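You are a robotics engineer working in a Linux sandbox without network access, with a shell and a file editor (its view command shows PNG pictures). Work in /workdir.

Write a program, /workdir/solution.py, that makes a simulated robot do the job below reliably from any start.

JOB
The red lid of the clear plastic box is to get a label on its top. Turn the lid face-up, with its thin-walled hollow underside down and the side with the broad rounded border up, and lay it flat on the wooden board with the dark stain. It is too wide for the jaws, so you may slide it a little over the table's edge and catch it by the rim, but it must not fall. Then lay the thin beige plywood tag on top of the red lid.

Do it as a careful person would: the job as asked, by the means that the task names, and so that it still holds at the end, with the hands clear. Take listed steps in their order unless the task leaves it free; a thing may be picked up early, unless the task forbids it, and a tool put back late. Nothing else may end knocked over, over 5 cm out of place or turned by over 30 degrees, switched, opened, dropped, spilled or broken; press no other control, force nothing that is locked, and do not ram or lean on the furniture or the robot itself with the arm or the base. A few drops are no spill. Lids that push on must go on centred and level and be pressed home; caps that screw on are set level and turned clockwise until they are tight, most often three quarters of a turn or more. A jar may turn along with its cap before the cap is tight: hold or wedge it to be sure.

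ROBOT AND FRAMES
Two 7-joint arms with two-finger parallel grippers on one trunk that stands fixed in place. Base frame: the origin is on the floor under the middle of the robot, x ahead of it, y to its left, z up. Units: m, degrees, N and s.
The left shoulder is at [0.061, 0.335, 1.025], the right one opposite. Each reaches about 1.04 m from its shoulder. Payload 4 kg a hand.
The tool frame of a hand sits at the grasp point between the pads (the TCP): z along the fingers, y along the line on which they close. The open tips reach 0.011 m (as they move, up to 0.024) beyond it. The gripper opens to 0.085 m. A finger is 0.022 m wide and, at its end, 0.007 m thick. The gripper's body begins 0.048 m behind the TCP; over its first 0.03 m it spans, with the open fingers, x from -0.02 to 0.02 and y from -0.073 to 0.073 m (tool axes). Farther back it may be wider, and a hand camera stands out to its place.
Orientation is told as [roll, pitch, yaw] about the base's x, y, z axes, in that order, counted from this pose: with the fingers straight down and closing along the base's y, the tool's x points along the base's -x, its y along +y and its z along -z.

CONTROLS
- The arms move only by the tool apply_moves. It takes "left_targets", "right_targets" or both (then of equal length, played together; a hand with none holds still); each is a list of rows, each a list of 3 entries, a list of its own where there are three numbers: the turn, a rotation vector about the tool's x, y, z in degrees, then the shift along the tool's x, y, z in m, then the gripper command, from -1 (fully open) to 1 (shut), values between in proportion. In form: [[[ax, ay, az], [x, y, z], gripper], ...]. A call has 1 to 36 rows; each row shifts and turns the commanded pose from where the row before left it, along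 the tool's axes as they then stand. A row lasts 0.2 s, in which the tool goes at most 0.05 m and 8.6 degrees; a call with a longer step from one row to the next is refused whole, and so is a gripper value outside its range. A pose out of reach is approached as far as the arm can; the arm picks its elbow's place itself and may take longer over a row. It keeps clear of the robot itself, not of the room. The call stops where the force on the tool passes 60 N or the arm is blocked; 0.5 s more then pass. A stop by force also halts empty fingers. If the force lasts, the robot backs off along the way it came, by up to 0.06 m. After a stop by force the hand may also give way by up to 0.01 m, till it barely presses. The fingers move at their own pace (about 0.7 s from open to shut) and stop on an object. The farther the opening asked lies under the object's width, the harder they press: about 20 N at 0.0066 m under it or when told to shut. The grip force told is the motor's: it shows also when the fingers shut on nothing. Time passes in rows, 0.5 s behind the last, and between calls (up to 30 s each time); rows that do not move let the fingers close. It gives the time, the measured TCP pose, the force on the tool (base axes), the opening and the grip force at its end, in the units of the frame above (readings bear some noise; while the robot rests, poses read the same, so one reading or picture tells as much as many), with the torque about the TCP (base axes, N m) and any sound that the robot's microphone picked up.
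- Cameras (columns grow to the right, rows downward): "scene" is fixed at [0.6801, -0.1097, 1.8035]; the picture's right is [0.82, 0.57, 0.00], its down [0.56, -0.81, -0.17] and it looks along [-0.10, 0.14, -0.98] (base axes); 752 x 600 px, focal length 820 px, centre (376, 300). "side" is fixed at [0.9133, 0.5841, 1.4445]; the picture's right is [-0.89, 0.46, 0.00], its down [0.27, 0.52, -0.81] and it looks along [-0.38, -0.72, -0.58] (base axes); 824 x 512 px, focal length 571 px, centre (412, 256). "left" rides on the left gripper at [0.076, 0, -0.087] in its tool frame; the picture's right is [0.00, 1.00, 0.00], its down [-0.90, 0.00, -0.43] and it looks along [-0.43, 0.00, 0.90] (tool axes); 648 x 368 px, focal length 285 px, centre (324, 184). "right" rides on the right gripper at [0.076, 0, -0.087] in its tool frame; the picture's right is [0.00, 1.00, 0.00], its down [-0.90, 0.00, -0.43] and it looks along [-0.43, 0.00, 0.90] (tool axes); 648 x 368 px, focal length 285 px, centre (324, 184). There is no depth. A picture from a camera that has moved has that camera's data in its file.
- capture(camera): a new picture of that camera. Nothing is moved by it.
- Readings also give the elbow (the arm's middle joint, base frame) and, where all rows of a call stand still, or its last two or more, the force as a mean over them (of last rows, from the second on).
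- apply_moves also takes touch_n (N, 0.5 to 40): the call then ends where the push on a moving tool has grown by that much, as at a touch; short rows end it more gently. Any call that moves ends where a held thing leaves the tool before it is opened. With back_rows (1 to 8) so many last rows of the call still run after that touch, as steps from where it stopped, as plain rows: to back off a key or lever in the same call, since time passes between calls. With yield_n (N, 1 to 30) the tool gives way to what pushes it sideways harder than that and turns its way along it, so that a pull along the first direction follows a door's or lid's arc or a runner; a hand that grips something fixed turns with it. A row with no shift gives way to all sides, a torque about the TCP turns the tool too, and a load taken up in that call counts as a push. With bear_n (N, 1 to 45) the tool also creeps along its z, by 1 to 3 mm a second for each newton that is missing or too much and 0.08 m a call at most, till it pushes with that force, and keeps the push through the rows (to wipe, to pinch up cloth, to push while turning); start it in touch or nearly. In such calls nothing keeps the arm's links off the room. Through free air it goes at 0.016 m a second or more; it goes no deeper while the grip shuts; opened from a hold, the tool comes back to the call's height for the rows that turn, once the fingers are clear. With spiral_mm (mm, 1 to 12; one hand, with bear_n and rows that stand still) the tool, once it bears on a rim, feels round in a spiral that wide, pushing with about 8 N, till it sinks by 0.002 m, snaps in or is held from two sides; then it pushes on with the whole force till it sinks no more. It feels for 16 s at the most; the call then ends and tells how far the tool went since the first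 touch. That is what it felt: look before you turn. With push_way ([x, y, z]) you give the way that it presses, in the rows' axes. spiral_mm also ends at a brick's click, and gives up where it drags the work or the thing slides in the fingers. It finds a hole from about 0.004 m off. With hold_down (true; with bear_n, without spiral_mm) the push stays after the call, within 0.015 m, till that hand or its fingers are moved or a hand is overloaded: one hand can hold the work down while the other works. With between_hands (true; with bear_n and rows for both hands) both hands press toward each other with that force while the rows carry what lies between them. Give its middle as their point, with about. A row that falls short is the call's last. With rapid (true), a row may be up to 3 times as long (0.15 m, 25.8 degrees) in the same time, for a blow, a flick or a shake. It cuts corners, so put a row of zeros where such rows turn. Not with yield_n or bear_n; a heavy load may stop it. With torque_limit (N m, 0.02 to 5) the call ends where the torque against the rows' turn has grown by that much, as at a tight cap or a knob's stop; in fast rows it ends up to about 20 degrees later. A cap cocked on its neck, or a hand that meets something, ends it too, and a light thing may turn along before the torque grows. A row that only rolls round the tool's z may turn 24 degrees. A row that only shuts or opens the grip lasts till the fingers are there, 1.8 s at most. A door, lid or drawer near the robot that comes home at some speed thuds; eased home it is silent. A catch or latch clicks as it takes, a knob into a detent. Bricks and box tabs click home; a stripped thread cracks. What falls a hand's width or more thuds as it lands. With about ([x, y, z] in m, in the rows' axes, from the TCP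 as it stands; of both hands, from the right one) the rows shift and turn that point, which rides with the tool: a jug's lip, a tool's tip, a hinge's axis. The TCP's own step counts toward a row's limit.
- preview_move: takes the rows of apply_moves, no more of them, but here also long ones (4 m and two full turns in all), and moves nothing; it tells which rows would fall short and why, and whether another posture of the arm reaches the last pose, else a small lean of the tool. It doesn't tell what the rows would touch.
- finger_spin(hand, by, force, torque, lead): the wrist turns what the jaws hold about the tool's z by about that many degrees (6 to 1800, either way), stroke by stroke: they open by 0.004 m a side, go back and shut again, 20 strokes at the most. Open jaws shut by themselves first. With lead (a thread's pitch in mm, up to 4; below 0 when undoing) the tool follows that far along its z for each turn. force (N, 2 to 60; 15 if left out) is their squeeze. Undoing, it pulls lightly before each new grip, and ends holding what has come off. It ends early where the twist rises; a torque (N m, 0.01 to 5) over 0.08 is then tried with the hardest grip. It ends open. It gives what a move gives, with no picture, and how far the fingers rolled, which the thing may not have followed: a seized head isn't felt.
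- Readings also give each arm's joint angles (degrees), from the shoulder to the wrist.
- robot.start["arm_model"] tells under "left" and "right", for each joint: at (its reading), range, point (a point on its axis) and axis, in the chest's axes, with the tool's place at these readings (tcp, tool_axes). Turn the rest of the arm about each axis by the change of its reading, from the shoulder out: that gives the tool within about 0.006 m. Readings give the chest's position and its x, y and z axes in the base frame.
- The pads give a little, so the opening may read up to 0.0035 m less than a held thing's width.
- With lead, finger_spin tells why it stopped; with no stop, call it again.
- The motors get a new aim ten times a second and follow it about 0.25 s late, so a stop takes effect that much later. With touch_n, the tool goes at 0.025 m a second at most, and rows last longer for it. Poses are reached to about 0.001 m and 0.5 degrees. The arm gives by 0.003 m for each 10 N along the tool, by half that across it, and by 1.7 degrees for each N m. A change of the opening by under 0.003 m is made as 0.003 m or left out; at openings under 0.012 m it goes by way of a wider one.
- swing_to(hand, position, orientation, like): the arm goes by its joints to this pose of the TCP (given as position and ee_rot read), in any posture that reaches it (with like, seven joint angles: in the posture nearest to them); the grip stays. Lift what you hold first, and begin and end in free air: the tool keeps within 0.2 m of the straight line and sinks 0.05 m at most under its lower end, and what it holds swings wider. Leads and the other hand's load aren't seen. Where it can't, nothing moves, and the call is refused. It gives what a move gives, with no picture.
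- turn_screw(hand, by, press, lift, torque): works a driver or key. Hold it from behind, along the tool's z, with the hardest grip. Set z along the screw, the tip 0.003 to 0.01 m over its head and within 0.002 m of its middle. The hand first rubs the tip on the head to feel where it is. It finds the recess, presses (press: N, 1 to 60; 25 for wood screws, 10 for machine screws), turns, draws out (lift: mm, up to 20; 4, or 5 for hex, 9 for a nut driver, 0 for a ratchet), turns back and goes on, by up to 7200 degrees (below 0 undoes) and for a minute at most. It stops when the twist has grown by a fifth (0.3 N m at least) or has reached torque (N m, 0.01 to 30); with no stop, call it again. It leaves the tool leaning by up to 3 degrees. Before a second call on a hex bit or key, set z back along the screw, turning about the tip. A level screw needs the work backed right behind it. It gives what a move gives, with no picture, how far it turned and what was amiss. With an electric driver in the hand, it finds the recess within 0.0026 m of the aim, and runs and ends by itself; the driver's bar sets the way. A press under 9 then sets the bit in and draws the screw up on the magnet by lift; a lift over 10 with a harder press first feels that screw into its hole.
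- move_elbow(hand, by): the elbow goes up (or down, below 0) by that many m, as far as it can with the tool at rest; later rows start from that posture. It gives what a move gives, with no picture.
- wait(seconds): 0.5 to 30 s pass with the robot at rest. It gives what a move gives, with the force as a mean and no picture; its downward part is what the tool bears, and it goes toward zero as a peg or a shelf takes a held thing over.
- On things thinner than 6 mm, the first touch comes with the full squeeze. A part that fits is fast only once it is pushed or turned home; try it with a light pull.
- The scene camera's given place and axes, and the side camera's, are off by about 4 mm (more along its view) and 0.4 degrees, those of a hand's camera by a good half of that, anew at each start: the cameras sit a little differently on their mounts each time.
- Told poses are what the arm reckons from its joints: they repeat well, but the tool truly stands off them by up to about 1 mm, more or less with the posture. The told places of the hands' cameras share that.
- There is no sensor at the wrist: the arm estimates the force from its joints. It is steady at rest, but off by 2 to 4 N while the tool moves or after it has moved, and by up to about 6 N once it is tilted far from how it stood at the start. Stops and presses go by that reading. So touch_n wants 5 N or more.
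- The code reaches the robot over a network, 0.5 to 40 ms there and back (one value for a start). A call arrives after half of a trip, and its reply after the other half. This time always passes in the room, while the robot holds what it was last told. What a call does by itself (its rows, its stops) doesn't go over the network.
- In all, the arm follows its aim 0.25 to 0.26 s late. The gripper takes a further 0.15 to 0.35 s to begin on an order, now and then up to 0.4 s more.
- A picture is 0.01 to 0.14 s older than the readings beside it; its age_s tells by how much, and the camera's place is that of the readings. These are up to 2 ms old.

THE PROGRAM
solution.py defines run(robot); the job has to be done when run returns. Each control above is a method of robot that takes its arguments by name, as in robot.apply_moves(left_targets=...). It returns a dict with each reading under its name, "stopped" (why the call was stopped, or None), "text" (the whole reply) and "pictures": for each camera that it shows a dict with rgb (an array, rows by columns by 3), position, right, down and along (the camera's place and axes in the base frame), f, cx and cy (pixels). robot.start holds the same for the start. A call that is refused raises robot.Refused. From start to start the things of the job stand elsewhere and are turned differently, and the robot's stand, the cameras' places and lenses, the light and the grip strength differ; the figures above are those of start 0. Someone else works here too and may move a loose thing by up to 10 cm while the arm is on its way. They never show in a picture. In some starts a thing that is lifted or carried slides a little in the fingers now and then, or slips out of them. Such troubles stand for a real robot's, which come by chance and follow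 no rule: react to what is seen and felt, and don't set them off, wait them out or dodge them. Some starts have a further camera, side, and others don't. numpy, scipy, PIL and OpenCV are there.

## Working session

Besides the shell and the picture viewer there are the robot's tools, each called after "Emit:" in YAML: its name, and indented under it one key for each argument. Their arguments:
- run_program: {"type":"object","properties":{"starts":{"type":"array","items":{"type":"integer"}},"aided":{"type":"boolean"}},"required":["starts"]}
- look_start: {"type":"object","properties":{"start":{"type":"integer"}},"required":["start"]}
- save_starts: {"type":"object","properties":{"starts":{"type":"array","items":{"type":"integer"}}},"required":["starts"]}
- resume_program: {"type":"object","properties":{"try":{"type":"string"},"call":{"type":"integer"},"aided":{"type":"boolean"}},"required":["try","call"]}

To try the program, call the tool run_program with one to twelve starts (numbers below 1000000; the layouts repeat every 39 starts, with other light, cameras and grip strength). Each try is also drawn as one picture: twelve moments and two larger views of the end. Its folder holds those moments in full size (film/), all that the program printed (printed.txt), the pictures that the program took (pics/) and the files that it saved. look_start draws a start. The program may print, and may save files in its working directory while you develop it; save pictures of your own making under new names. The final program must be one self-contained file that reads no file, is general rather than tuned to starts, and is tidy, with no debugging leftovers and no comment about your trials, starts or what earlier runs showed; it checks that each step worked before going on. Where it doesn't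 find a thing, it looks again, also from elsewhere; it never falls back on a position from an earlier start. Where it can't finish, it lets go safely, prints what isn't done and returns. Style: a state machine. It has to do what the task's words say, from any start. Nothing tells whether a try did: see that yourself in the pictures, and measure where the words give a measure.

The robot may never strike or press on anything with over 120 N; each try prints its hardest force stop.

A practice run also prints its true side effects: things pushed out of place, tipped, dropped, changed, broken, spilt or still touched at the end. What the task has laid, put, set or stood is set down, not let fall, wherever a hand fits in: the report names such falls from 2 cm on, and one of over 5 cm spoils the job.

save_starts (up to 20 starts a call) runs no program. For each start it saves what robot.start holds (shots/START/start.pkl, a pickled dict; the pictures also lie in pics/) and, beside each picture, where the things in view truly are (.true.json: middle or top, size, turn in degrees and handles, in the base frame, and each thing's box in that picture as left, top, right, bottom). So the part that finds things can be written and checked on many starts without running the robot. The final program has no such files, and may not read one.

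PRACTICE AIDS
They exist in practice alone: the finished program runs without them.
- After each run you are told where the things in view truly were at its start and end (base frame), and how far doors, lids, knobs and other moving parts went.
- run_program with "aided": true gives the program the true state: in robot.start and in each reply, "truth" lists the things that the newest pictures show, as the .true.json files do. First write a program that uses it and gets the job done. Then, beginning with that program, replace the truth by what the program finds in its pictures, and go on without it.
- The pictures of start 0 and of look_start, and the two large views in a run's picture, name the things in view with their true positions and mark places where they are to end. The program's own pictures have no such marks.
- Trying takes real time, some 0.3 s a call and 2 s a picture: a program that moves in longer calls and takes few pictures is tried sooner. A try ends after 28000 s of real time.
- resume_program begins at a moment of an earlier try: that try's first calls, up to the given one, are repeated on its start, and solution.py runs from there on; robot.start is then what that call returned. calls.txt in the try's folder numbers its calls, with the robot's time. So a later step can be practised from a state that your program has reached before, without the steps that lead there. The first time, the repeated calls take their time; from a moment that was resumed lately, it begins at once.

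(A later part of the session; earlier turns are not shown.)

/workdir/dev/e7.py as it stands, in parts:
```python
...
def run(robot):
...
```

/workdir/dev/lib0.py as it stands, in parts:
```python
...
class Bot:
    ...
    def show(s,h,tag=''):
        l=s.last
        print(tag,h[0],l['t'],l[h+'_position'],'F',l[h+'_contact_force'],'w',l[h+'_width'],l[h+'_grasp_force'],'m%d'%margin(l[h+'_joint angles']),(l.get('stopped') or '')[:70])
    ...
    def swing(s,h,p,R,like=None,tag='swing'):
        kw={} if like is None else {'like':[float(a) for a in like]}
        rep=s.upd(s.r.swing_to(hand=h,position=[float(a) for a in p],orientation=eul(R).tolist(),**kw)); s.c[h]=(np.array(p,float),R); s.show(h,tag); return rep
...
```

```bash
cd /workdir; python - <<'E'
import cv2,numpy as np
fs=['004_start2/pics/002_right','004_start2/pics/005_right','005_start2/pics/029_right','005_start2/pics/040_right','005_start2/pics/045_left','007_start2/pics/015_right','007_start2/pics/025_left','008_start2/pics/035_left','009_start2/pics/084_left','010_start2/pics/062_left','010_start2/pics/084_left','010_start2/pics/079_left']
ims=[cv2.imread('runs/'+f+'.png') for f in fs]
for f,i in zip(fs,ims): cv2.putText(i,f[:3]+f[15:],(5,20),0,.6,(0,255,255),1)
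cv2.imwrite('v/a.jpg',np.vstack([np.hstack(ims[i:i+3]) for i in range(0,12,3)]),[1,92])
E
```

```text
(no output)
```

View /workdir/v/a.jpg

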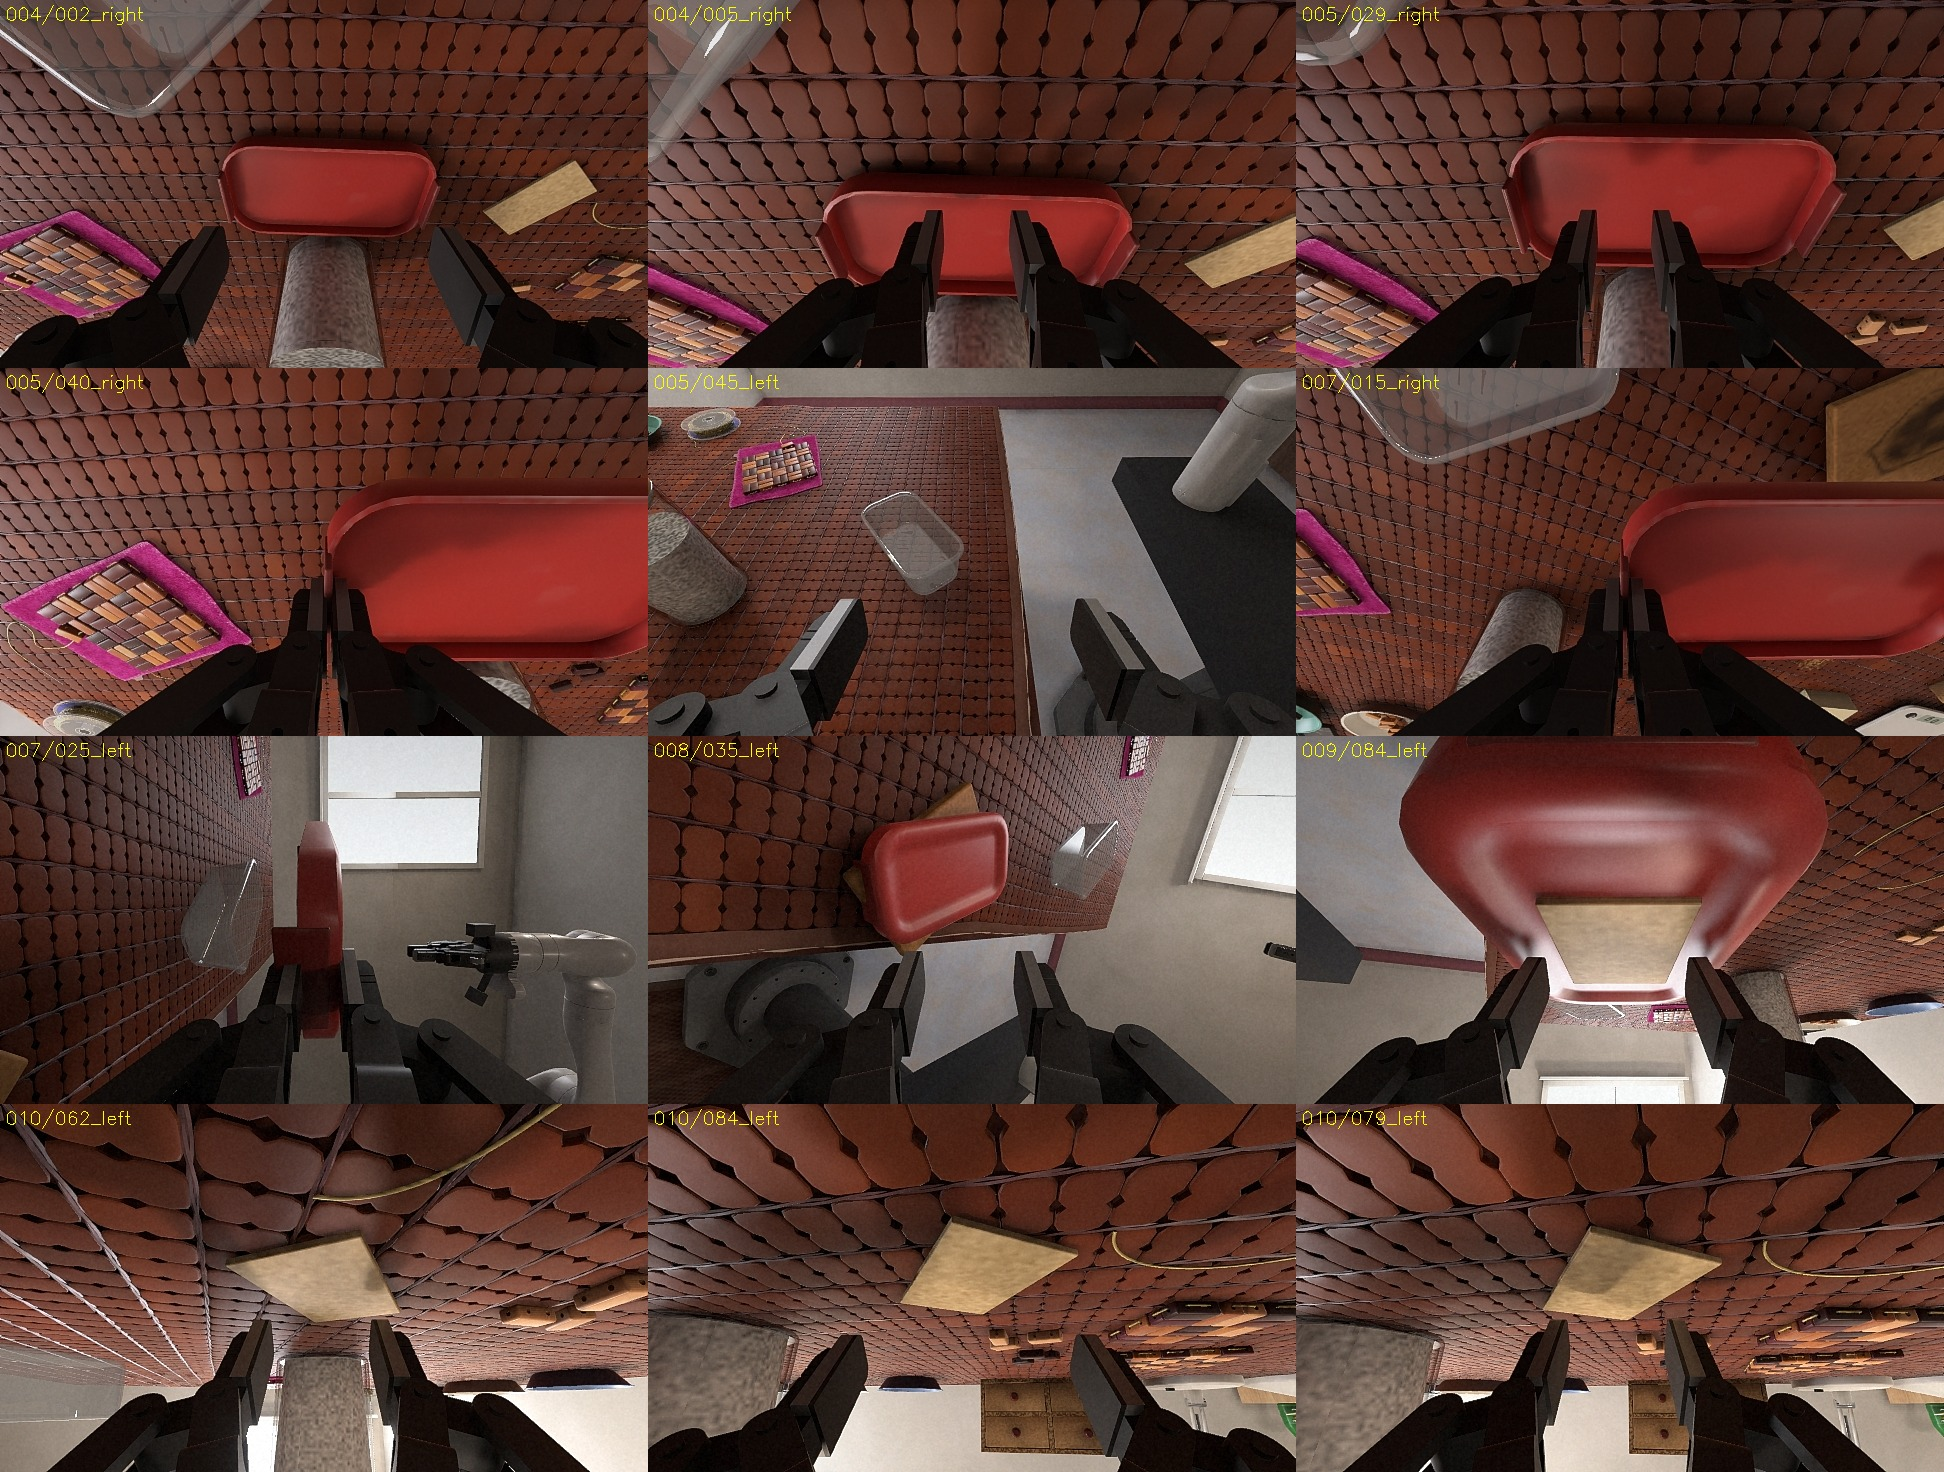

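```bash
mkdir -p /workdir/src; cd /workdir/src; cat > a_geom.py <<'E'
"""Turn the red lid face-up, lay it on the stained board and lay the plywood tag on it.

One hand lifts the lid by its thin wall and passes it to the other, which turns it over and
sets it down. The tag is then pinched by its edges and laid into the lid's recess.

Poses are 4 x 4 matrices in the base frame; lengths are in metres, angles in degrees.
"""
import math
from dataclasses import dataclass
from itertools import product

import cv2
import numpy as np
from scipy.spatial.transform import Rotation

# ------------------------------------------------------------------ geometry

X, Y, Z = np.eye(3)
TABLE = 0.76
FINGERS_DOWN = np.diag([-1.0, 1.0, -1.0])


def unit(vector):
    return np.asarray(vector, float) / (np.linalg.norm(vector) + 1e-12)


def pose_of(position=(0, 0, 0), axes=np.eye(3)):
    pose = np.eye(4)
    pose[:3, :3], pose[:3, 3] = axes, position
    return pose


def turn(axis, degrees):
    return pose_of(axes=cv2.Rodrigues(unit(axis) * math.radians(degrees))[0])


def shifted(pose, offset):
    return pose_of(pose[:3, 3] + offset, pose[:3, :3])


def frame(position, z, y):
    """The pose whose z axis is z and whose y axis is as near to y as can be."""
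    z = unit(z)
    y = unit(y - z * (y @ z))
    return pose_of(position, np.column_stack([np.cross(y, z), y, z]))


def transform(pose, points):
    return np.asarray(points) @ pose[:3, :3].T + pose[:3, 3]


def level(vector):
    return unit([vector[0], vector[1], 0.0])


def heading_of(vector):
    return math.degrees(math.atan2(vector[1], vector[0]))


def tilt_of(pose):
    """How far a flat thing is from lying level, whichever face is up."""
    return math.degrees(math.acos(min(1.0, abs(pose[2, 2]))))


def gap(a, b):
    """The distance and the angle between two poses."""
    angle = Rotation.from_matrix(a[:3, :3].T @ b[:3, :3]).magnitude()
    return np.linalg.norm(a[:3, 3] - b[:3, 3]), math.degrees(angle)


@dataclass(frozen=True)
class Shape:
    """An upright block with rounded corners; x is its long axis, the origin its middle."""
    name: str
    length: float
    width: float
    height: float
    corner: float

    def outline(self, z=0.0, grow=0.0):
        points = []
        for quarter, (sx, sy) in enumerate([(1, 1), (-1, 1), (-1, -1), (1, -1)]):
            for angle in np.radians(90 * quarter + np.linspace(0, 90, 7)):
                radius = self.corner + max(grow, -self.corner)
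                points.append([sx * (self.length / 2 + grow - radius) + radius * math.cos(angle),
                               sy * (self.width / 2 + grow - radius) + radius * math.sin(angle), z])
        return np.array(points)

    def distance(self, pose, points):
        """Signed distance of points from the block standing at pose."""
        local = np.abs((points - pose[:3, 3]) @ pose[:3, :3])
        side = local[..., :2] - [self.length / 2 - self.corner, self.width / 2 - self.corner]
        side = np.linalg.norm(np.maximum(side, 0), axis=-1) + np.minimum(side.max(-1), 0) - self.corner
        above = local[..., 2] - self.height / 2
        return np.hypot(np.maximum(side, 0), np.maximum(above, 0)) + np.minimum(np.maximum(side, above), 0)

    def resting(self, x, y, yaw, floor=TABLE):
        return pose_of([x, y, floor + self.height / 2]) @ turn(Z, yaw)


LID = Shape("lid", 0.170, 0.098, 0.017, 0.025)       # its z axis points out of the top face
BOARD = Shape("board", 0.150, 0.100, 0.014, 0.001)
TAG = Shape("tag", 0.080, 0.050, 0.003, 0.001)
BOX = Shape("box", 0.162, 0.090, 0.061, 0.025)
JAR = Shape("jar", 0.100, 0.100, 0.180, 0.050)
LID_WALL = 0.0027
LID_HOLLOW = 0.010
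LID_RECESS = 0.0037

E
cat > b_vision.py <<'E'

# ------------------------------------------------------------------ vision

MAP_CELL = 0.0025
WORK_AREA = (0.33, 1.08, -0.70, 0.70)


def ramp(values, low, high):
    return np.clip((values - low) / (high - low), 0, 1)


class View:
    """One picture, with evidence per pixel: 1 shows the thing, -1 does not, 0 may hide it."""

    def __init__(self, picture, on_hand):
        self.position = np.array(picture["position"])
        self.axes = np.array([picture["right"], picture["down"], picture["along"]])
        self.focal = picture["f"]
        self.centre = np.array([picture["cx"], picture["cy"]]) - 0.5
        self.on_hand = on_hand
        self.aim_error = 2.5 if on_hand else 0.009 * self.focal
        red, green, blue = cv2.split(cv2.GaussianBlur(picture["rgb"].astype(np.float32), (0, 0), 1.0))
        self.brightness = picture["rgb"][..., 0].astype(np.float32)
        hue = (green - blue) / np.maximum(red - blue, 1)
        saturation = (red - blue) / np.maximum(red, 1)
        coloured = ramp(saturation, 0.12, 0.22) * ramp(red - blue, 7, 14)
        lid = ramp(hue, 0.15, 0.09) * ramp(hue, -0.25, -0.12)
        wood = ramp(hue, 0.29, 0.37) * ramp(hue, 0.95, 0.8)
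        pale = wood * ramp(green / np.maximum(red, 1), 0.66, 0.73)
        strong = ramp(saturation, 0.2, 0.3)
        self.mat = coloured * (1 - wood) * (1 - lid)
        self.evidence = {
            LID: coloured * (2 * lid - 1),
            BOARD: coloured * (1 - lid) * (wood * (2 - 0.7 * pale) - 1) * np.maximum(strong, 1 - wood),
            TAG: coloured * (wood * (1.2 + 0.8 * pale) - 1) * np.maximum(strong, 1 - wood),
            JAR: 2 * pale * ramp(saturation, 0.3, 0.4) - 1,
            BOX: ramp(saturation, 0.35, 0.22) * ramp(red, 45, 70) - strong * coloured,
        }

    def project(self, points):
        local = (points - self.position) @ self.axes.T
        depth = local[..., 2:]
        return np.where(depth > 0.02, self.centre + self.focal * local[..., :2] / np.maximum(depth, 0.02), -1e4)

    def sample(self, image, pixels):
        pixels = np.atleast_3d(pixels).astype(np.float32) if pixels.ndim == 3 else pixels[None].astype(np.float32)
        return cv2.remap(image.astype(np.float32, copy=False), pixels, None, cv2.INTER_LINEAR)

    def hide(self, shape, pose, kinds):
        """Marks where a known thing stands, so that it is not taken for one of these kinds."""
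        corners = np.vstack([shape.outline(z * shape.height / 2, 0.008) for z in (-1, 1)])
        pixels = self.project(transform(pose, corners))
        if pixels.min() > -1e4:
            for kind in kinds:
                cv2.fillConvexPoly(self.evidence[kind], cv2.convexHull(pixels.astype(np.int32)), 0)


def search(shape, views, height, area=WORK_AREA, count=3):
    """The best (score, x, y, yaw) for the shape's outline on a level plane; 2 is a perfect score."""
    xs, ys = np.arange(area[0], area[1], MAP_CELL), np.arange(area[2], area[3], MAP_CELL)
    grid = np.stack([*np.meshgrid(xs, ys), np.full((len(ys), len(xs)), height)], -1)
    total, weight = 0, 0.02
    for view in views:
        pixels = view.project(grid)
        rays = grid - view.position
        steepness = (rays[..., 2] ** 2 / (rays ** 2).sum(-1)).astype(np.float32)
        evidence = view.sample(view.evidence[shape], pixels)
        total = total + steepness * evidence
        weight = weight + steepness * np.abs(evidence)
    chart = (total / weight).astype(np.float32)
    reach = int(math.hypot(shape.length, shape.width) / 2 / MAP_CELL) + 7
    offsets = np.arange(-reach, reach + 1) * MAP_CELL
    patch = np.stack([*np.meshgrid(offsets, offsets), np.zeros((len(offsets),) * 2)], -1)
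    yaws = np.arange(0, 180, 7.5) if shape.length > shape.width else [0.0]
    scores = []
    for yaw in yaws:
        distance = Shape("", shape.length, shape.width, 1.0, shape.corner).distance(turn(Z, yaw), patch)
        inside = (distance < 0) * np.where(distance > -0.015, 1.0, 0.4)
        around = (distance > 0) & (distance < 0.012)
        kernel = inside / inside.sum() - around / around.sum()
        scores.append(cv2.filter2D(chart, -1, kernel.astype(np.float32), borderType=cv2.BORDER_CONSTANT))
    best, best_yaw = np.max(scores, 0), np.argmax(scores, 0)
    found = []
    for _ in range(count):
        row, column = np.unravel_index(best.argmax(), best.shape)
        found.append((float(best[row, column]), xs[column], ys[row], yaws[best_yaw[row, column]]))
        cv2.circle(best, (int(column), int(row)), int(shape.width / 2 / MAP_CELL), -2, -1)
    return found


def silhouette(shape, pose, view):
    """Points spread over the shape's outline as seen, with their outward normals in the picture."""
    half = shape.height / 2
    rings = [(-half, 0), (half - 0.003, 0), (half, -0.003)] if shape is LID else [(-half, 0), (half, 0)]
    corners = np.vstack([shape.outline(z, grow) for z, grow in rings])
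    pixels = view.project(transform(pose, corners))
    if pixels.min() <= -1e4:
        return np.zeros((0, 3)), np.zeros((0, 2))
    hull = cv2.convexHull(pixels.astype(np.float32), returnPoints=False).ravel()
    hull = np.append(hull, hull[0])
    edges = np.diff(pixels[hull], axis=0)
    lengths = np.linalg.norm(edges, axis=1) + 1e-9
    ends = np.cumsum(lengths)
    along = (np.arange(96) + 0.5) / 96 * ends[-1]
    index = np.searchsorted(ends, along)
    share = ((ends[index] - along) / lengths[index])[:, None]
    points = corners[hull[index]] * share + corners[hull[index + 1]] * (1 - share)
    normals = edges[index][:, ::-1] * [1, -1] / lengths[index, None]
    if shape is LID:
        off_tabs = np.abs(points[:, 1]) > 0.027
        points, normals = points[off_tabs], normals[off_tabs]
    return transform(pose, points), normals


def find_edges(view, shape, pixels, normals, reach):
    """How far along each normal the thing's edge lies, whether there is one, and whether one could show."""
    band = 4
    steps = np.arange(-reach - band, reach + band) + 0.5
    profile = view.sample(view.evidence[shape], pixels[:, None] + normals[:, None] * steps[:, None])
    sums = np.pad(np.cumsum(profile, 1), ((0, 0), (1, 0)))
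    drop = (2 * sums[:, band:-band] - sums[:, :-2 * band] - sums[:, 2 * band:]) / band
    offsets = np.arange(-reach, reach + 1)
    peak = (drop - 0.3 * np.abs(offsets) / reach).argmax(1)
    near = np.maximum(drop - 0.7 * drop[np.arange(len(peak)), peak][:, None], 0)
    near *= np.abs(offsets - offsets[peak][:, None]) <= 2
    offset = (near * offsets).sum(1) / (near.sum(1) + 1e-9)
    visible = np.abs(profile[:, reach:reach + 2 * band]).mean(1) > 0.6
    return offset, drop.max(1) > 1.15, visible


@dataclass
class Sighting:
    pose: np.ndarray
    support: float      # the share of the visible outline at which an edge was found
    seen: float         # the same share of the whole outline, in the view that shows most


def fit(shape, views, start, freedom):
    """Moves the shape from start until its outline lies on the edges in all views.

    freedom holds the expected errors of start: along x, y, z and about x, y, z (base axes).
    Each camera may be aimed a little off, which is solved for as well.
    """
    spread = np.concatenate([freedom[:3], np.radians(freedom[3:])] + [[view.aim_error] * 2 for view in views])
    state = np.zeros(len(spread))

    def posed(values):
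        return pose_of(start[:3, 3] + values[:3], cv2.Rodrigues(values[3:6].copy())[0] @ start[:3, :3])

    for reach in (16, 16, 10, 10, 6, 6, 4, 4, 4):
        pose = posed(state)
        normal_matrix, gradient = np.diag(spread ** -2.0), -state / spread ** 2
        matched, visible_count = [0], 1e-9
        for number, view in enumerate(views):
            points, normals = silhouette(shape, pose, view)
            if not len(points):
                continue
            aim = slice(6 + 2 * number, 8 + 2 * number)
            pixels = view.project(points)
            offset, found, visible = find_edges(view, shape, pixels + state[aim], normals, reach)
            slopes = np.stack([((view.project(points + 1e-4 * axis) - pixels) * normals).sum(1) / 1e-4
                               for axis in (X, Y, Z)], 1)
            jacobian = np.zeros((len(points), len(state)))
            jacobian[:, :3], jacobian[:, aim] = slopes, normals
            jacobian[:, 3:6] = np.cross(points - pose[:3, 3], slopes)
            weights = 0.25 * found / (1 + (offset / (0.35 * reach)) ** 2) ** 2
            normal_matrix += jacobian.T @ (jacobian * weights[:, None])
            gradient += jacobian.T @ (weights * offset)
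            matched.append((found & (np.abs(offset) < 2)).mean())
            visible_count += (visible | found).mean()
        state += np.linalg.solve(normal_matrix, gradient)
    return Sighting(posed(state), sum(matched) / visible_count, max(matched))

E
cd ..; cat > dev/tp1.py <<'E'
import sys,pickle,json,glob,time
exec(open('src/a_geom.py').read()+open('src/b_vision.py').read())
def truth(s):
    th={}
    for f in glob.glob(f'/workdir/shots/{s}/pics/*.true.json'):
        for t in json.load(open(f))['things']:
            th['jarlid' if t['size'][0]==0.1 else t['name']]=t
    return th
NM={LID:'lid',BOARD:'brown wooden board',TAG:'plywood tag',BOX:'lidded box',JAR:'jarlid'}
if __name__=='__main__':
  for s in range(39):
    d=pickle.load(open(f'shots/{s}/start.pkl','rb'));th=truth(s)
    V=[View(d['pictures'][c],False) for c in sys.argv[1].split(',')]
    out='%2d'%s; t0=time.time()
    for sh in (JAR,LID,BOARD,TAG,BOX):
        F=search(sh,V,TABLE+sh.height*(1 if sh in(JAR,TAG,BOARD) else 0.7))
        sc,x,y,yaw=F[0]; p=sh.resting(x,y,yaw); t=th.get(NM[sh])
        out+=' |%s %.2f/%.2f'%(sh.name[:3],sc,F[1][0])
        if sh in (LID,BOARD,TAG):
            g=fit(sh,V,p,[.01,.01,.001,.1,.1,10]); p=g.pose; out+=' s%.2f,%.2f'%(g.support,g.seen)
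        if t: out+=' e%2.0f'%(1000*np.hypot(*(p[:2,3]-t['centre'][:2])))+(' %3.0f'%((heading_of(p[:3,0])-t['yaw']+90)%180-90) if sh is not JAR else '')
        elif sh is BOX or sh is JAR: out+=' (%.2f %.2f)'%(x,y)
        if sh is JAR:
            for v in V: v.hide(JAR,p,(BOARD,TAG,BOX))
        if sh is BOARD:
            for v in V: v.hide(BOARD,p,(TAG,))
    print(out,'%.1fs'%(time.time()-t0))
E
python dev/tp1.py scene
```

```text
 0 |jar 1.79/0.59 (0.87 -0.05) |lid 1.55/0.90 s0.92,0.92 e 9  -0 |boa 1.61/0.78 s0.83,0.77 e 6   0 |tag 1.77/1.27 s1.00,1.00 e 9  -0 |box 1.17/0.87 (0.61 -0.34) 0.8s
 1 |jar 1.73/0.58 e 3 |lid 1.51/0.77 s0.73,0.73 e 8   1 |boa 1.65/0.79 s1.00,1.00 e 5   0 |tag 1.75/0.87 s1.00,1.00 e 5  -0 |box 1.01/0.72 (0.53 -0.57) 0.8s
 2 |jar 1.82/0.59 (0.87 -0.10) |lid 1.62/0.82 s1.00,1.00 e13   0 |boa 1.70/1.05 s1.00,0.92 e13  -0 |tag 1.74/1.43 s1.00,1.00 e13   0 |box 1.64/0.90 (0.59 -0.16) 0.8s
 3 |jar 1.80/0.97 (0.87 -0.10) |lid 1.74/0.84 s0.91,0.91 e 8   0 |boa 1.81/0.90 s1.00,1.00 e12   1 |tag 1.60/1.31 s0.82,0.82 e 9   1 |box 1.02/0.77 (0.59 -0.44) 0.8s
 4 |jar 1.75/0.58 (0.86 -0.15) |lid 1.72/0.83 s0.97,0.96 e 1   1 |boa 1.65/0.78 s0.99,0.95 e 2  -0 |tag 1.78/0.91 s1.00,1.00 e 3   1 |box 0.99/0.77 (0.64 -0.60) 0.8s
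 5 |jar 1.59/0.59 (0.91 -0.10) |lid 1.53/0.80 s0.78,0.78 e 8  -0 |boa 1.63/0.77 s1.00,1.00 e 9  -0 |tag 1.74/1.36 s1.00,1.00 e10  -0 |box 1.17/1.08 (0.46 0.57) 0.8s
 6 |jar 1.80/0.59 (0.91 -0.10) |lid 1.54/0.83 s0.77,0.77 e 9  -0 |boa 1.58/0.78 s1.00,1.00 e 1   0 |tag 1.73/1.27 s1.00,1.00 e 1  -0 |box 1.01/0.79 (0.65 -0.46) 0.8s
 7 |jar 1.77/0.60 (0.91 -0.10) |lid 1.61/0.84 s0.96,0.96 e 1   0 |boa 1.37/0.80 s0.68,0.56 e 2  -0 |tag 1.68/1.31 s1.00,1.00 e 2  -1 |box 1.22/1.12 (0.44 0.54) 0.8s
 8 |jar 1.73/1.06 (0.92 -0.10) |lid 1.61/0.80 s0.88,0.88 e14  -0 |boa 1.28/1.16 s0.96,0.76 e15  -1 |tag 1.29/1.20 s0.08,0.02 e362 -47 |box 1.58/1.10 (0.63 -0.27) 0.7s
 9 |jar 1.46/0.58 (0.91 -0.09) |lid 1.65/0.86 s0.80,0.79 e 8  -0 |boa 1.64/0.74 s1.00,1.00 e 9   0 |tag 1.78/1.28 s1.00,1.00 e11   0 |box 1.19/0.87 e15  14 0.8s
10 |jar 1.18/0.99 (0.86 -0.11) |lid 1.50/0.86 s0.67,0.67 e 7   2 |boa 1.55/0.75 s1.00,0.99 e14   0 |tag 1.16/1.16 s0.49,0.49 e26 -90 |box 1.23/0.73 (0.57 -0.31) 0.8s
11 |jar 1.85/0.59 (0.87 -0.10) |lid 1.62/0.87 s0.73,0.73 e13   0 |boa 1.53/1.07 s1.00,1.00 e19  -0 |tag 1.72/1.29 s1.00,1.00 e18   0 |box 1.40/1.03 (0.61 -0.40) 0.8s
12 |jar 1.67/0.56 (0.91 -0.15) |lid 1.68/0.80 s0.89,0.89 e 4   0 |boa 1.65/0.81 s1.00,1.00 e 5   0 |tag 1.61/1.29 s0.83,0.83 e 4  -1 |box 1.24/0.83 e 7   1 0.8s
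13 |jar 1.80/0.83 (0.87 -0.10) |lid 1.57/0.76 s0.95,0.95 e12  -0 |boa 1.55/1.16 s1.00,0.92 e13  -0 |tag 1.77/1.50 s1.00,1.00 e12  -0 |box 1.03/0.79 (0.94 0.60) 0.8s
14 |jar 1.59/0.57 (0.91 -0.15) |lid 1.51/0.85 s0.58,0.49 e12   0 |boa 1.66/0.84 s1.00,1.00 e 4  -0 |tag 1.78/1.29 s1.00,1.00 e 4  -0 |box 1.32/1.04 (0.69 -0.17) 0.8s
15 |jar 0.95/0.28 (0.91 -0.05) |lid 1.58/0.75 s0.76,0.76 e 1   1 |boa 1.59/0.76 s1.00,1.00 e11   0 |tag 0.82/0.60 s0.56,0.56 e 4  -0 |box 1.37/0.81 (0.71 -0.41) 0.7s
16 |jar 1.74/0.59 (0.81 -0.15) |lid 1.57/0.82 s0.80,0.80 e 7   0 |boa 1.29/0.67 s1.00,1.00 e11  -0 |tag 1.64/1.31 s1.00,1.00 e 7  -1 |box 1.45/0.74 (0.60 -0.46) 0.8s
17 |jar 1.80/0.60 (0.91 -0.05) |lid 1.53/0.77 s0.66,0.65 e 5   0 |boa 1.75/0.81 s0.99,0.99 e 7   0 |tag 1.73/0.92 s1.00,1.00 e 5   0 |box 1.27/1.06 (0.55 -0.47) 0.8s
18 |jar 1.75/0.58 (0.81 -0.11) |lid 1.26/0.88 s0.73,0.73 e10   1 |boa 1.86/1.19 s0.99,0.99 e11   0 |tag 1.80/1.58 s1.00,1.00 e11   0 |box 1.18/0.88 (0.54 -0.53) 0.7s
19 |jar 1.76/0.61 (0.86 -0.09) |lid 1.51/0.77 s0.92,0.91 e 8  -1 |boa 1.75/0.79 s1.00,1.00 e11   1 |tag 1.82/1.22 s1.00,1.00 e11   0 |box 1.30/0.93 e 3  -2 0.7s
20 |jar 1.78/1.12 (0.81 -0.11) |lid 1.58/0.79 s0.86,0.85 e 4  -0 |boa 1.60/1.09 s1.00,1.00 e12  -0 |tag 1.76/1.31 s1.00,1.00 e 9  -0 |box 1.27/0.71 e 5  -1 0.8s
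21 |jar 1.79/0.76 (0.92 -0.10) |lid 1.59/0.81 s0.96,0.96 e 9  -0 |boa 1.76/0.98 s1.00,1.00 e11  -0 |tag 1.71/1.31 s1.00,1.00 e 8  -0 |box 1.19/0.96 (0.67 -0.52) 0.8s
22 |jar 1.70/0.40 (0.87 -0.10) |lid 1.66/0.85 s0.95,0.95 e 8  -1 |boa 1.81/0.81 s1.00,1.00 e 8   0 |tag 1.30/1.16 s0.00,0.00 e421   4 |box 1.40/0.79 (0.60 -0.52) 0.8s
23 |jar 1.79/0.60 (0.86 -0.10) |lid 1.48/0.81 s0.82,0.81 e 2   2 |boa 1.38/1.09 s1.00,0.72 e 1   1 |tag 1.68/1.56 s1.00,1.00 e 2   0 |box 1.29/0.77 (0.54 -0.28) 0.8s
24 |jar 1.77/0.73 (0.91 -0.05) |lid 1.53/0.84 s0.99,0.97 e 3  -0 |boa 1.71/0.79 s1.00,0.97 e 3  -0 |tag 1.86/1.30 s1.00,1.00 e 5  -0 |box 1.52/0.82 e 1  -1 0.8s
25 |jar 1.58/0.61 (0.86 -0.05) |lid 1.61/0.84 s0.84,0.84 e 2   1 |boa 1.08/0.87 s0.73,0.45 e 4   0 |tag 1.71/1.28 s1.00,1.00 e 2   1 |box 1.49/1.24 (0.62 -0.31) 0.8s
26 |jar 1.79/0.60 (0.86 -0.10) |lid 1.57/0.81 s0.69,0.69 e 3  -0 |boa 1.58/1.09 s1.00,1.00 e 7  -0 |tag 1.68/1.51 s0.98,0.96 e 6   0 |box 1.38/1.13 e 4   3 0.8s
27 |jar 1.92/0.70 (0.90 -0.15) |lid 1.62/0.80 s0.92,0.92 e11  -1 |boa 1.61/0.98 s1.00,1.00 e11   0 |tag 1.36/1.36 s0.42,0.42 e534 -21 |box 1.05/0.88 (0.71 -0.58) 0.8s
28 |jar 1.83/0.57 (0.90 -0.10) |lid 1.78/0.86 s0.89,0.88 e 6  -2 |boa 1.34/0.76 s0.99,0.76 e 7   0 |tag 1.76/0.86 s1.00,1.00 e 5  -1 |box 1.24/0.74 (0.69 -0.24) 0.7s
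29 |jar 1.84/0.58 (0.87 -0.05) |lid 1.56/0.78 s0.73,0.73 e15   2 |boa 1.69/0.79 s1.00,1.00 e14  -0 |tag 1.77/0.92 s1.00,1.00 e15   1 |box 1.04/0.82 (0.68 -0.51) 0.7s
30 |jar 1.55/0.59 e 5 |lid 1.58/0.79 s0.77,0.77 e 3   0 |boa 1.67/0.79 s1.00,1.00 e 4  -1 |tag 1.80/1.25 s1.00,1.00 e 2  -0 |box 1.40/0.88 e 7   2 0.7s
31 |jar 1.66/1.13 (0.86 -0.15) |lid 1.57/0.79 s0.72,0.72 e 5  -0 |boa 1.60/1.12 s1.00,1.00 e11   0 |tag 1.72/1.49 s1.00,1.00 e 9  -0 |box 1.05/0.77 (0.64 -0.54) 0.7s
32 |jar 1.75/0.58 (0.91 -0.14) |lid 1.57/0.81 s0.70,0.69 e 4  -1 |boa 1.44/0.82 s0.99,0.75 e 9   0 |tag 1.81/0.89 s1.00,1.00 e14  -0 |box 1.10/0.77 (0.69 -0.42) 0.7s
33 |jar 1.69/0.59 (0.86 -0.10) |lid 1.55/0.80 s0.92,0.92 e 3   0 |boa 1.82/0.84 s1.00,1.00 e 4   0 |tag 1.76/0.88 s1.00,1.00 e 4  -0 |box 0.94/0.68 (0.65 -0.55) 0.7s
34 |jar 1.83/0.61 (0.90 -0.09) |lid 1.68/0.81 s0.95,0.95 e 9   1 |boa 1.57/1.06 s1.00,1.00 e 5   0 |tag 1.69/1.43 s0.89,0.89 e10  -0 |box 1.39/0.77 (0.66 -0.31) 0.8s
35 |jar 1.59/0.58 (0.86 -0.11) |lid 1.62/0.80 s0.88,0.88 e 6   0 |boa 1.61/0.82 s0.99,0.74 e 3  -0 |tag 1.80/1.30 s1.00,1.00 e 6  -1 |box 1.11/1.10 (0.40 0.46) 0.8s
36 |jar 1.92/0.55 (0.81 -0.15) |lid 1.67/0.86 s0.88,0.87 e 4  -0 |boa 1.75/1.05 s1.00,1.00 e 8   0 |tag 1.77/1.40 s1.00,1.00 e 8   0 |box 1.09/0.80 (0.56 -0.52) 0.8s
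37 |jar 1.87/0.31 (0.81 -0.05) |lid 1.63/0.81 s0.86,0.86 e 4  -0 |boa 1.67/0.77 s1.00,0.80 e 6   0 |tag 1.25/0.95 s0.02,0.01 e439  81 |box 1.20/0.71 (0.63 -0.33) 0.9s
38 |jar 1.74/1.07 (0.86 -0.06) |lid 1.67/0.83 s0.84,0.84 e 6   0 |boa 1.39/1.04 s1.00,1.00 e10  -0 |tag 1.67/1.57 s0.75,0.75 e446  83 |box 1.42/0.95 e 9  -3 0.8s
```

```bash
cd /workdir/src; cat > c_plan.py <<'E'

# ------------------------------------------------------------------ arm model and planning

SHOULDER = np.array([0.06, 0.33, 1.025])
UPPER_ARM, FOREARM, HAND = 0.4208, 0.3143, 0.3095
JOINT_LIMITS = np.array([[-175, 175], [-126, 126], [-175, 175], [14, 145], [-175, 175], [-117, 117], [-175, 175]])
HAND_CAMERA = frame([0.076, 0, -0.087], [-0.43, 0, 0.90], np.array([-0.90, 0, -0.43]))
TRUNK = Shape("trunk", 0.26, 0.70, 1.15, 0.03)
FULL_OPENING = 0.085
FINGER_HALF_WIDTH = 0.011
FINGER_THICKNESS = 0.007
TRAVEL_HEIGHT = 1.04
PAD_BALLS = 8


def tip_reach(opening):
    """How far the fingertips reach beyond the TCP."""
    return 0.024 - 0.057 * (1 - math.sqrt(1 - ((opening / 2 - 0.006) / 0.057) ** 2))


def hand_balls(opening):
    """Balls (x, y, z, radius) that fill the hand, in the tool frame; the pads come first."""
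    tip, half = tip_reach(opening), opening / 2
    balls = [(x, s * (half + 0.0035), tip - 0.004, 0.005) for s in (-1, 1) for x in (-0.007, 0, 0.007)]
    for y, z, radius in [(half + 0.006, tip - 0.02, 0.012), (half + 0.022, tip - 0.052, 0.016), (0.055, -0.063, 0.019)]:
        balls += [(0, -y, z, radius), (0, y, z, radius)]
    balls += [(0, 0, -0.075, 0.035), (0, 0, -HAND, 0.055)] + [(0, 0, z, 0.043) for z in (-0.115, -0.16, -0.21, -0.26)]
    balls += [(0.083, 0, -0.098, 0.024), (0.063, 0.025, -0.152, 0.027), (0.063, -0.025, -0.152, 0.027),
              (-0.04, 0, -0.1, 0.028)]
    return np.array(balls)


def place_balls(poses, balls):
    """Balls given in a moving frame, for each of that frame's poses."""
    centres = balls[:, :3] @ np.swapaxes(poses[..., :3, :3], -1, -2) + poses[..., None, :3, 3]
    return np.concatenate([centres, np.broadcast_to(balls[:, 3:], centres.shape[:-1] + (1,))], -1)


def forward(side, joints):
    """Tool poses, Jacobians and balls along the forearm, for rows of joint angles."""
    cos, sin = np.cos(np.radians(joints)), np.sin(np.radians(joints))
    x, y, z = (np.tile(axis, (len(joints), 1)) for axis in (X, Y, Z))
    point = np.tile(SHOULDER * [1, side, 1], (len(joints), 1))
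    axes, points = [], []
    for index, sense in enumerate([-side, 0, side, 0, side, 0, side]):
        c, s = cos[:, index:index + 1], sin[:, index:index + 1]
        if index == 2:
            point = point + 0.0118 * side * y + UPPER_ARM * z
        if index == 4:
            point = point - 0.0128 * side * y + FOREARM * z
        axes.append(sense * z if sense else y)
        points.append(point)
        if sense:
            x, y = c * x + sense * s * y, c * y - sense * s * x
        else:
            x, z = c * x - s * z, s * x + c * z
    poses = np.tile(np.eye(4), (len(joints), 1, 1))
    poses[:, :3] = np.stack([-x, -y, z, point + HAND * z], -1)
    axes, points = np.stack(axes, 1), np.stack(points, 1)
    jacobians = np.concatenate([np.cross(axes, poses[:, None, :3, 3] - points), axes], 2).transpose(0, 2, 1)
    forearm = np.full((len(joints), 4, 4), 0.055)
    forearm[..., :3] = points[:, 3:4] + np.array([0, 0.25, 0.5, 0.75])[:, None] * (points[:, 4:5] - points[:, 3:4])
    return poses, jacobians, forearm


def reaches(side, pose):
    distance = np.linalg.norm(pose[:3, 3] - HAND * pose[:3, 2] - SHOULDER * [1, side, 1])
    return 0.26 < distance < UPPER_ARM + FOREARM - 0.01


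def postures(side, pose):
    """Joint angles for a tool pose that is in reach: a few places of the elbow, both bends of the wrist."""
    def zyz(m):
        return math.atan2(m[1, 2], m[0, 2]), math.acos(np.clip(m[2, 2], -1, 1)), math.atan2(m[2, 1], -m[2, 0])

    span = pose[:3, 3] - HAND * pose[:3, 2] - SHOULDER * [1, side, 1]
    distance, ahead = np.linalg.norm(span), unit(span)
    up = unit(Z - ahead * ahead[2])
    lift = math.acos((UPPER_ARM ** 2 + distance ** 2 - FOREARM ** 2) / (2 * UPPER_ARM * distance))
    found = []
    for swivel in np.radians([-15, 15, 45]):
        outward = math.cos(swivel) * up + math.sin(swivel) * side * np.cross(up, ahead)
        upper = math.cos(lift) * ahead + math.sin(lift) * outward
        fore = unit(span - UPPER_ARM * upper)
        hinge = np.cross(upper, fore)
        a, b, c = zyz(frame(Z, upper, hinge))
        d, e, f = zyz(frame(Z, fore, hinge)[:3, :3].T @ pose[:3, :3] * [-1, -1, 1])
        for flip, bend in ((0, e), (math.pi, -e)):
            angles = [-side * a, b, side * c, math.acos(upper @ fore), side * (d + flip), bend, side * (f + flip)]
            found.append((np.degrees(angles) + 180) % 360 - 180)
    return found


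def joint_margin(joints):
    return np.minimum(joints - JOINT_LIMITS[:, 0], JOINT_LIMITS[:, 1] - joints).min(-1)


def follow(side, joints, goals):
    """The joint angles that the arm runs through on straight ways to the goals, for a batch of starts."""
    poses = forward(side, joints)[0]
    shifts = goals[:, :3, 3] - poses[:, :3, 3]
    turns = Rotation.from_matrix(goals[:, :3, :3] @ poses[:, :3, :3].transpose(0, 2, 1)).as_rotvec()
    count = 2 + int(max(np.linalg.norm(shifts, axis=1).max() / 0.025, np.linalg.norm(turns, axis=1).max() / 0.09))
    path = []
    for share in np.append(np.arange(1, count) / (count - 1), 1.0):
        now, jacobians, _ = forward(side, joints)
        aim = Rotation.from_rotvec(turns * share).as_matrix() @ poses[:, :3, :3]
        error = np.concatenate([poses[:, :3, 3] + shifts * share - now[:, :3, 3],
                                np.cross(now[:, :3, :3], aim, axis=1).sum(2) / 2], 1)
        transposed = jacobians.transpose(0, 2, 1)
        step = transposed @ np.linalg.solve(jacobians @ transposed + 1e-5 * np.eye(6), error[..., None])
        joints = joints + np.degrees(step[..., 0])
        path.append(joints)
    return path


@dataclass
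class Room:
    """What a hand has to keep clear of."""
    blocks: dict                # Shape: pose
    balls: np.ndarray           # the other arm
    opening: float
    touched: tuple = ()         # shapes that the pads and what they carry may touch

    def clearance(self, poses, forearm=None, load=None):
        """The least gap for each tool pose; load holds the balls of what is carried."""
        balls = place_balls(poses, hand_balls(self.opening))
        body = np.arange(balls.shape[1]) >= PAD_BALLS
        for extra, is_body in ((forearm, True), (load, False)):
            if extra is not None:
                balls, body = np.concatenate([balls, extra], 1), np.append(body, [is_body] * extra.shape[1])
        centres, radii = balls[..., :3], balls[..., 3]
        gaps = np.where(body, centres[..., 2] - TABLE, 1.0)
        for shape, pose in self.blocks.items():
            gaps = np.minimum(gaps, np.where(body | (shape not in self.touched), shape.distance(pose, centres), 1.0))
        squares = (centres ** 2).sum(-1)[..., None] + (self.balls[:, :3] ** 2).sum(-1) - 2 * centres @ self.balls[:, :3].T
        gaps = np.minimum(gaps, (np.sqrt(np.abs(squares)) - self.balls[:, 3]).min(-1))
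        return (gaps - radii).min(1)


@dataclass
class Route:
    """Tool poses that are passed in straight lines."""
    poses: list
    cost: float = 0.0
    held: np.ndarray = None     # the pose, in the tool frame, of a lid that is carried
    loaded_from: int = 0        # it is carried from this pose on
    joints: np.ndarray = None   # set by planning, where the arm has to swing to the route's start


def aloft(side, pose):
    """The pose raised to travel height, and drawn toward the shoulder where reach demands it."""
    pose = shifted(pose, max(0.0, TRAVEL_HEIGHT - pose[2, 3]) * Z)
    span = pose[:3, 3] - HAND * pose[:3, 2] - SHOULDER * [1, side, 1]
    allowed = math.sqrt(max(0.69 ** 2 - span[2] ** 2, 0.04))
    return shifted(pose, -level(span) * max(0.0, math.hypot(span[0], span[1]) - allowed))


def rate(side, room, routes, starts, leads, via=None):
    """The penalty of each route for coming near joint limits and obstacles; infinite where it can't be run.

    The arm begins at the joint angles starts, which it swings to from via, and passes the poses leads first.
    """
    joints = np.array(starts)
    lid = np.column_stack([LID.outline(0, -0.008)[::3], np.full(10, 0.009)])
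    load = None if routes[0].held is None else place_balls(np.array([route.held for route in routes]), lid)
    margin, clearance = np.full(len(routes), 90.0), np.ones(len(routes))

    def check(path, loaded, spare):
        for angles in path:
            poses, _, forearm = forward(side, angles)
            carried = None
            if loaded and load is not None:
                carried = np.concatenate([load[..., :3] @ poses[:, :3, :3].transpose(0, 2, 1) + poses[:, None, :3, 3],
                                          load[..., 3:]], -1)
            np.minimum(clearance, room.clearance(poses, forearm, carried) - spare, out=clearance)

    if via is not None:
        check([via + (joints - via) * share for share in np.linspace(0.1, 1, 10)], not routes[0].loaded_from, 0.03)
    goals = np.array([lead + route.poses for lead, route in zip(leads, routes)])
    for index in range(goals.shape[1]):
        path = follow(side, joints, goals[:, index])
        joints = path[-1]
        margin = np.minimum(margin, joint_margin(np.array(path)).min(0))
        loaded = not routes[0].loaded_from or index - len(leads[0]) > routes[0].loaded_from
        check(path[:-1], loaded, 0.0)
    penalty = 2 * ramp(margin, 22, 5) ** 2 + 3 * ramp(clearance, 0.018, 0.002) ** 2
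    return np.where((margin > 5) & (clearance > 0.002), penalty, np.inf)


def plan(side, joints, routes, room, direct=False):
    """The best of the routes, or None. Unless direct, the arm gets to its start by way of travel height."""
    routes = [route for route in routes if all(reaches(side, pose) for pose in route.poses)]
    if not routes:
        return None
    poses = np.array([route.poses for route in routes])
    gaps = room.clearance(poses.reshape(-1, 4, 4)).reshape(len(routes), -1).min(1)
    bounds = np.array([route.cost for route in routes]) + 3 * ramp(gaps, 0.018, 0.002) ** 2
    order = [index for index in np.argsort(bounds, kind="stable") if gaps[index] > 0.002][:480]
    raised = aloft(side, forward(side, joints[None])[0][0])
    raised_joints = follow(side, joints[None], raised[None])[-1]
    best, lowest = None, np.inf
    for first in range(0, len(order), 40):
        if bounds[order[first]] + 0.25 > lowest:
            break
        batch = [routes[index] for index in order[first:first + 40]]
        leads = [[] if direct else [raised, aloft(side, route.poses[0])] for route in batch]
        options = [(route, None) for route in batch]
        penalties = rate(side, room, batch, [joints] * len(batch), leads)
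        swings = [] if direct else [(route, angles, lead[1:]) for route, lead in zip(batch, leads)
                                    if reaches(side, lead[1]) for angles in postures(side, lead[1])
                                    if joint_margin(angles) > 8]
        if swings:
            options += [swing[:2] for swing in swings]
            penalties = np.append(penalties, 0.3 + rate(side, room, *zip(*swings), via=raised_joints))
        for (route, angles), penalty in zip(options, penalties):
            if route.cost + penalty < lowest:
                lowest = route.cost + penalty
                best = Route(route.poses, lowest, route.held, route.loaded_from, angles)
    return best

E
cd ..; python - <<'E'
import pickle
exec(open('src/a_geom.py').read()+open('src/b_vision.py').read()+open('src/c_plan.py').read())
np.set_printoptions(precision=4,suppress=True)
for s in (0,7,16,30):
  d=pickle.load(open(f'shots/{s}/start.pkl','rb'))
  print(d['chest position'])
  for h,sd in(('left',1),('right',-1)):
    q=np.array(d[h+'_joint angles']); P=forward(sd,q[None])[0][0]
    T=pose_of(d[h+'_position'],Rotation.from_euler('xyz',d[h+'_ee_rot'],degrees=True).as_matrix()@FINGERS_DOWN)
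    print(gap(P,T), [np.round(gap(forward(sd,a[None])[0][0],T),3).tolist() for a in postures(sd,T)])
print(HAND_CAMERA)
print({k:v for k,v in d['pictures']['left'].items() if k!='rgb'}, d['left_position'])
E
```

```text
[-0.0001, 0.0001, 1.0245]
(np.float64(0.00022474243883884541), 0.1049195913920698) [[0.008, 0.0], [0.008, 0.0], [0.008, 0.0], [0.008, 0.0], [0.016, 0.0], [0.016, 0.0]]
(np.float64(0.0005088499506504112), 0.17284142837948782) [[0.013, 0.0], [0.013, 0.0], [0.013, 0.0], [0.013, 0.0], [0.018, 0.0], [0.018, 0.0]]
[0.0, 0.0001, 1.0249]
(np.float64(0.0007361896529446125), 0.0958410542551306) [[0.009, 0.0], [0.009, 0.0], [0.009, 0.0], [0.009, 0.0], [0.017, 0.0], [0.017, 0.0]]
(np.float64(0.0007415036091808227), 0.04324240999550947) [[0.015, 0.0], [0.015, 0.0], [0.015, 0.0], [0.015, 0.0], [0.019, 0.0], [0.019, 0.0]]
[0.0001, -0.0001, 1.0249]
(np.float64(0.0004233782807029621), 0.04856541945158823) [[0.012, 0.0], [0.012, 0.0], [0.012, 0.0], [0.012, 0.0], [0.018, 0.0], [0.018, 0.0]]
(np.float64(0.0005521211875766609), 0.11960447793889911) [[0.014, 0.0], [0.014, 0.0], [0.014, 0.0], [0.014, 0.0], [0.019, 0.0], [0.019, 0.0]]
[-0.0, 0.0001, 1.0248]
(np.float64(0.000880928559647627), 0.07715840035406163) [[0.013, 0.0], [0.013, 0.0], [0.013, 0.0], [0.013, 0.0], [0.019, 0.0], [0.019, 0.0]]
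(np.float64(0.00043895055485092434), 0.04872339260640826) [[0.01, 0.0], [0.01, 0.0], [0.01, 0.0], [0.01, 0.0], [0.017, 0.0], [0.017, 0.0]]
[[ 0.     -0.9023 -0.4311  0.076 ]
 [ 1.      0.      0.      0.    ]
 [ 0.     -0.4311  0.9023 -0.087 ]
 [ 0.      0.      0.      1.    ]]
{'position': array([0.2724, 0.1422, 1.2882]), 'right': array([ 0.0017,  1.    , -0.001 ]), 'down': array([ 0.9027, -0.0011,  0.4304]), 'along': array([ 0.4304, -0.0016, -0.9027]), 'f': 285.2, 'cx': 324.0, 'cy': 184.0, 'age_s': 0.038} [0.3478, 0.1422, 1.2007]
```

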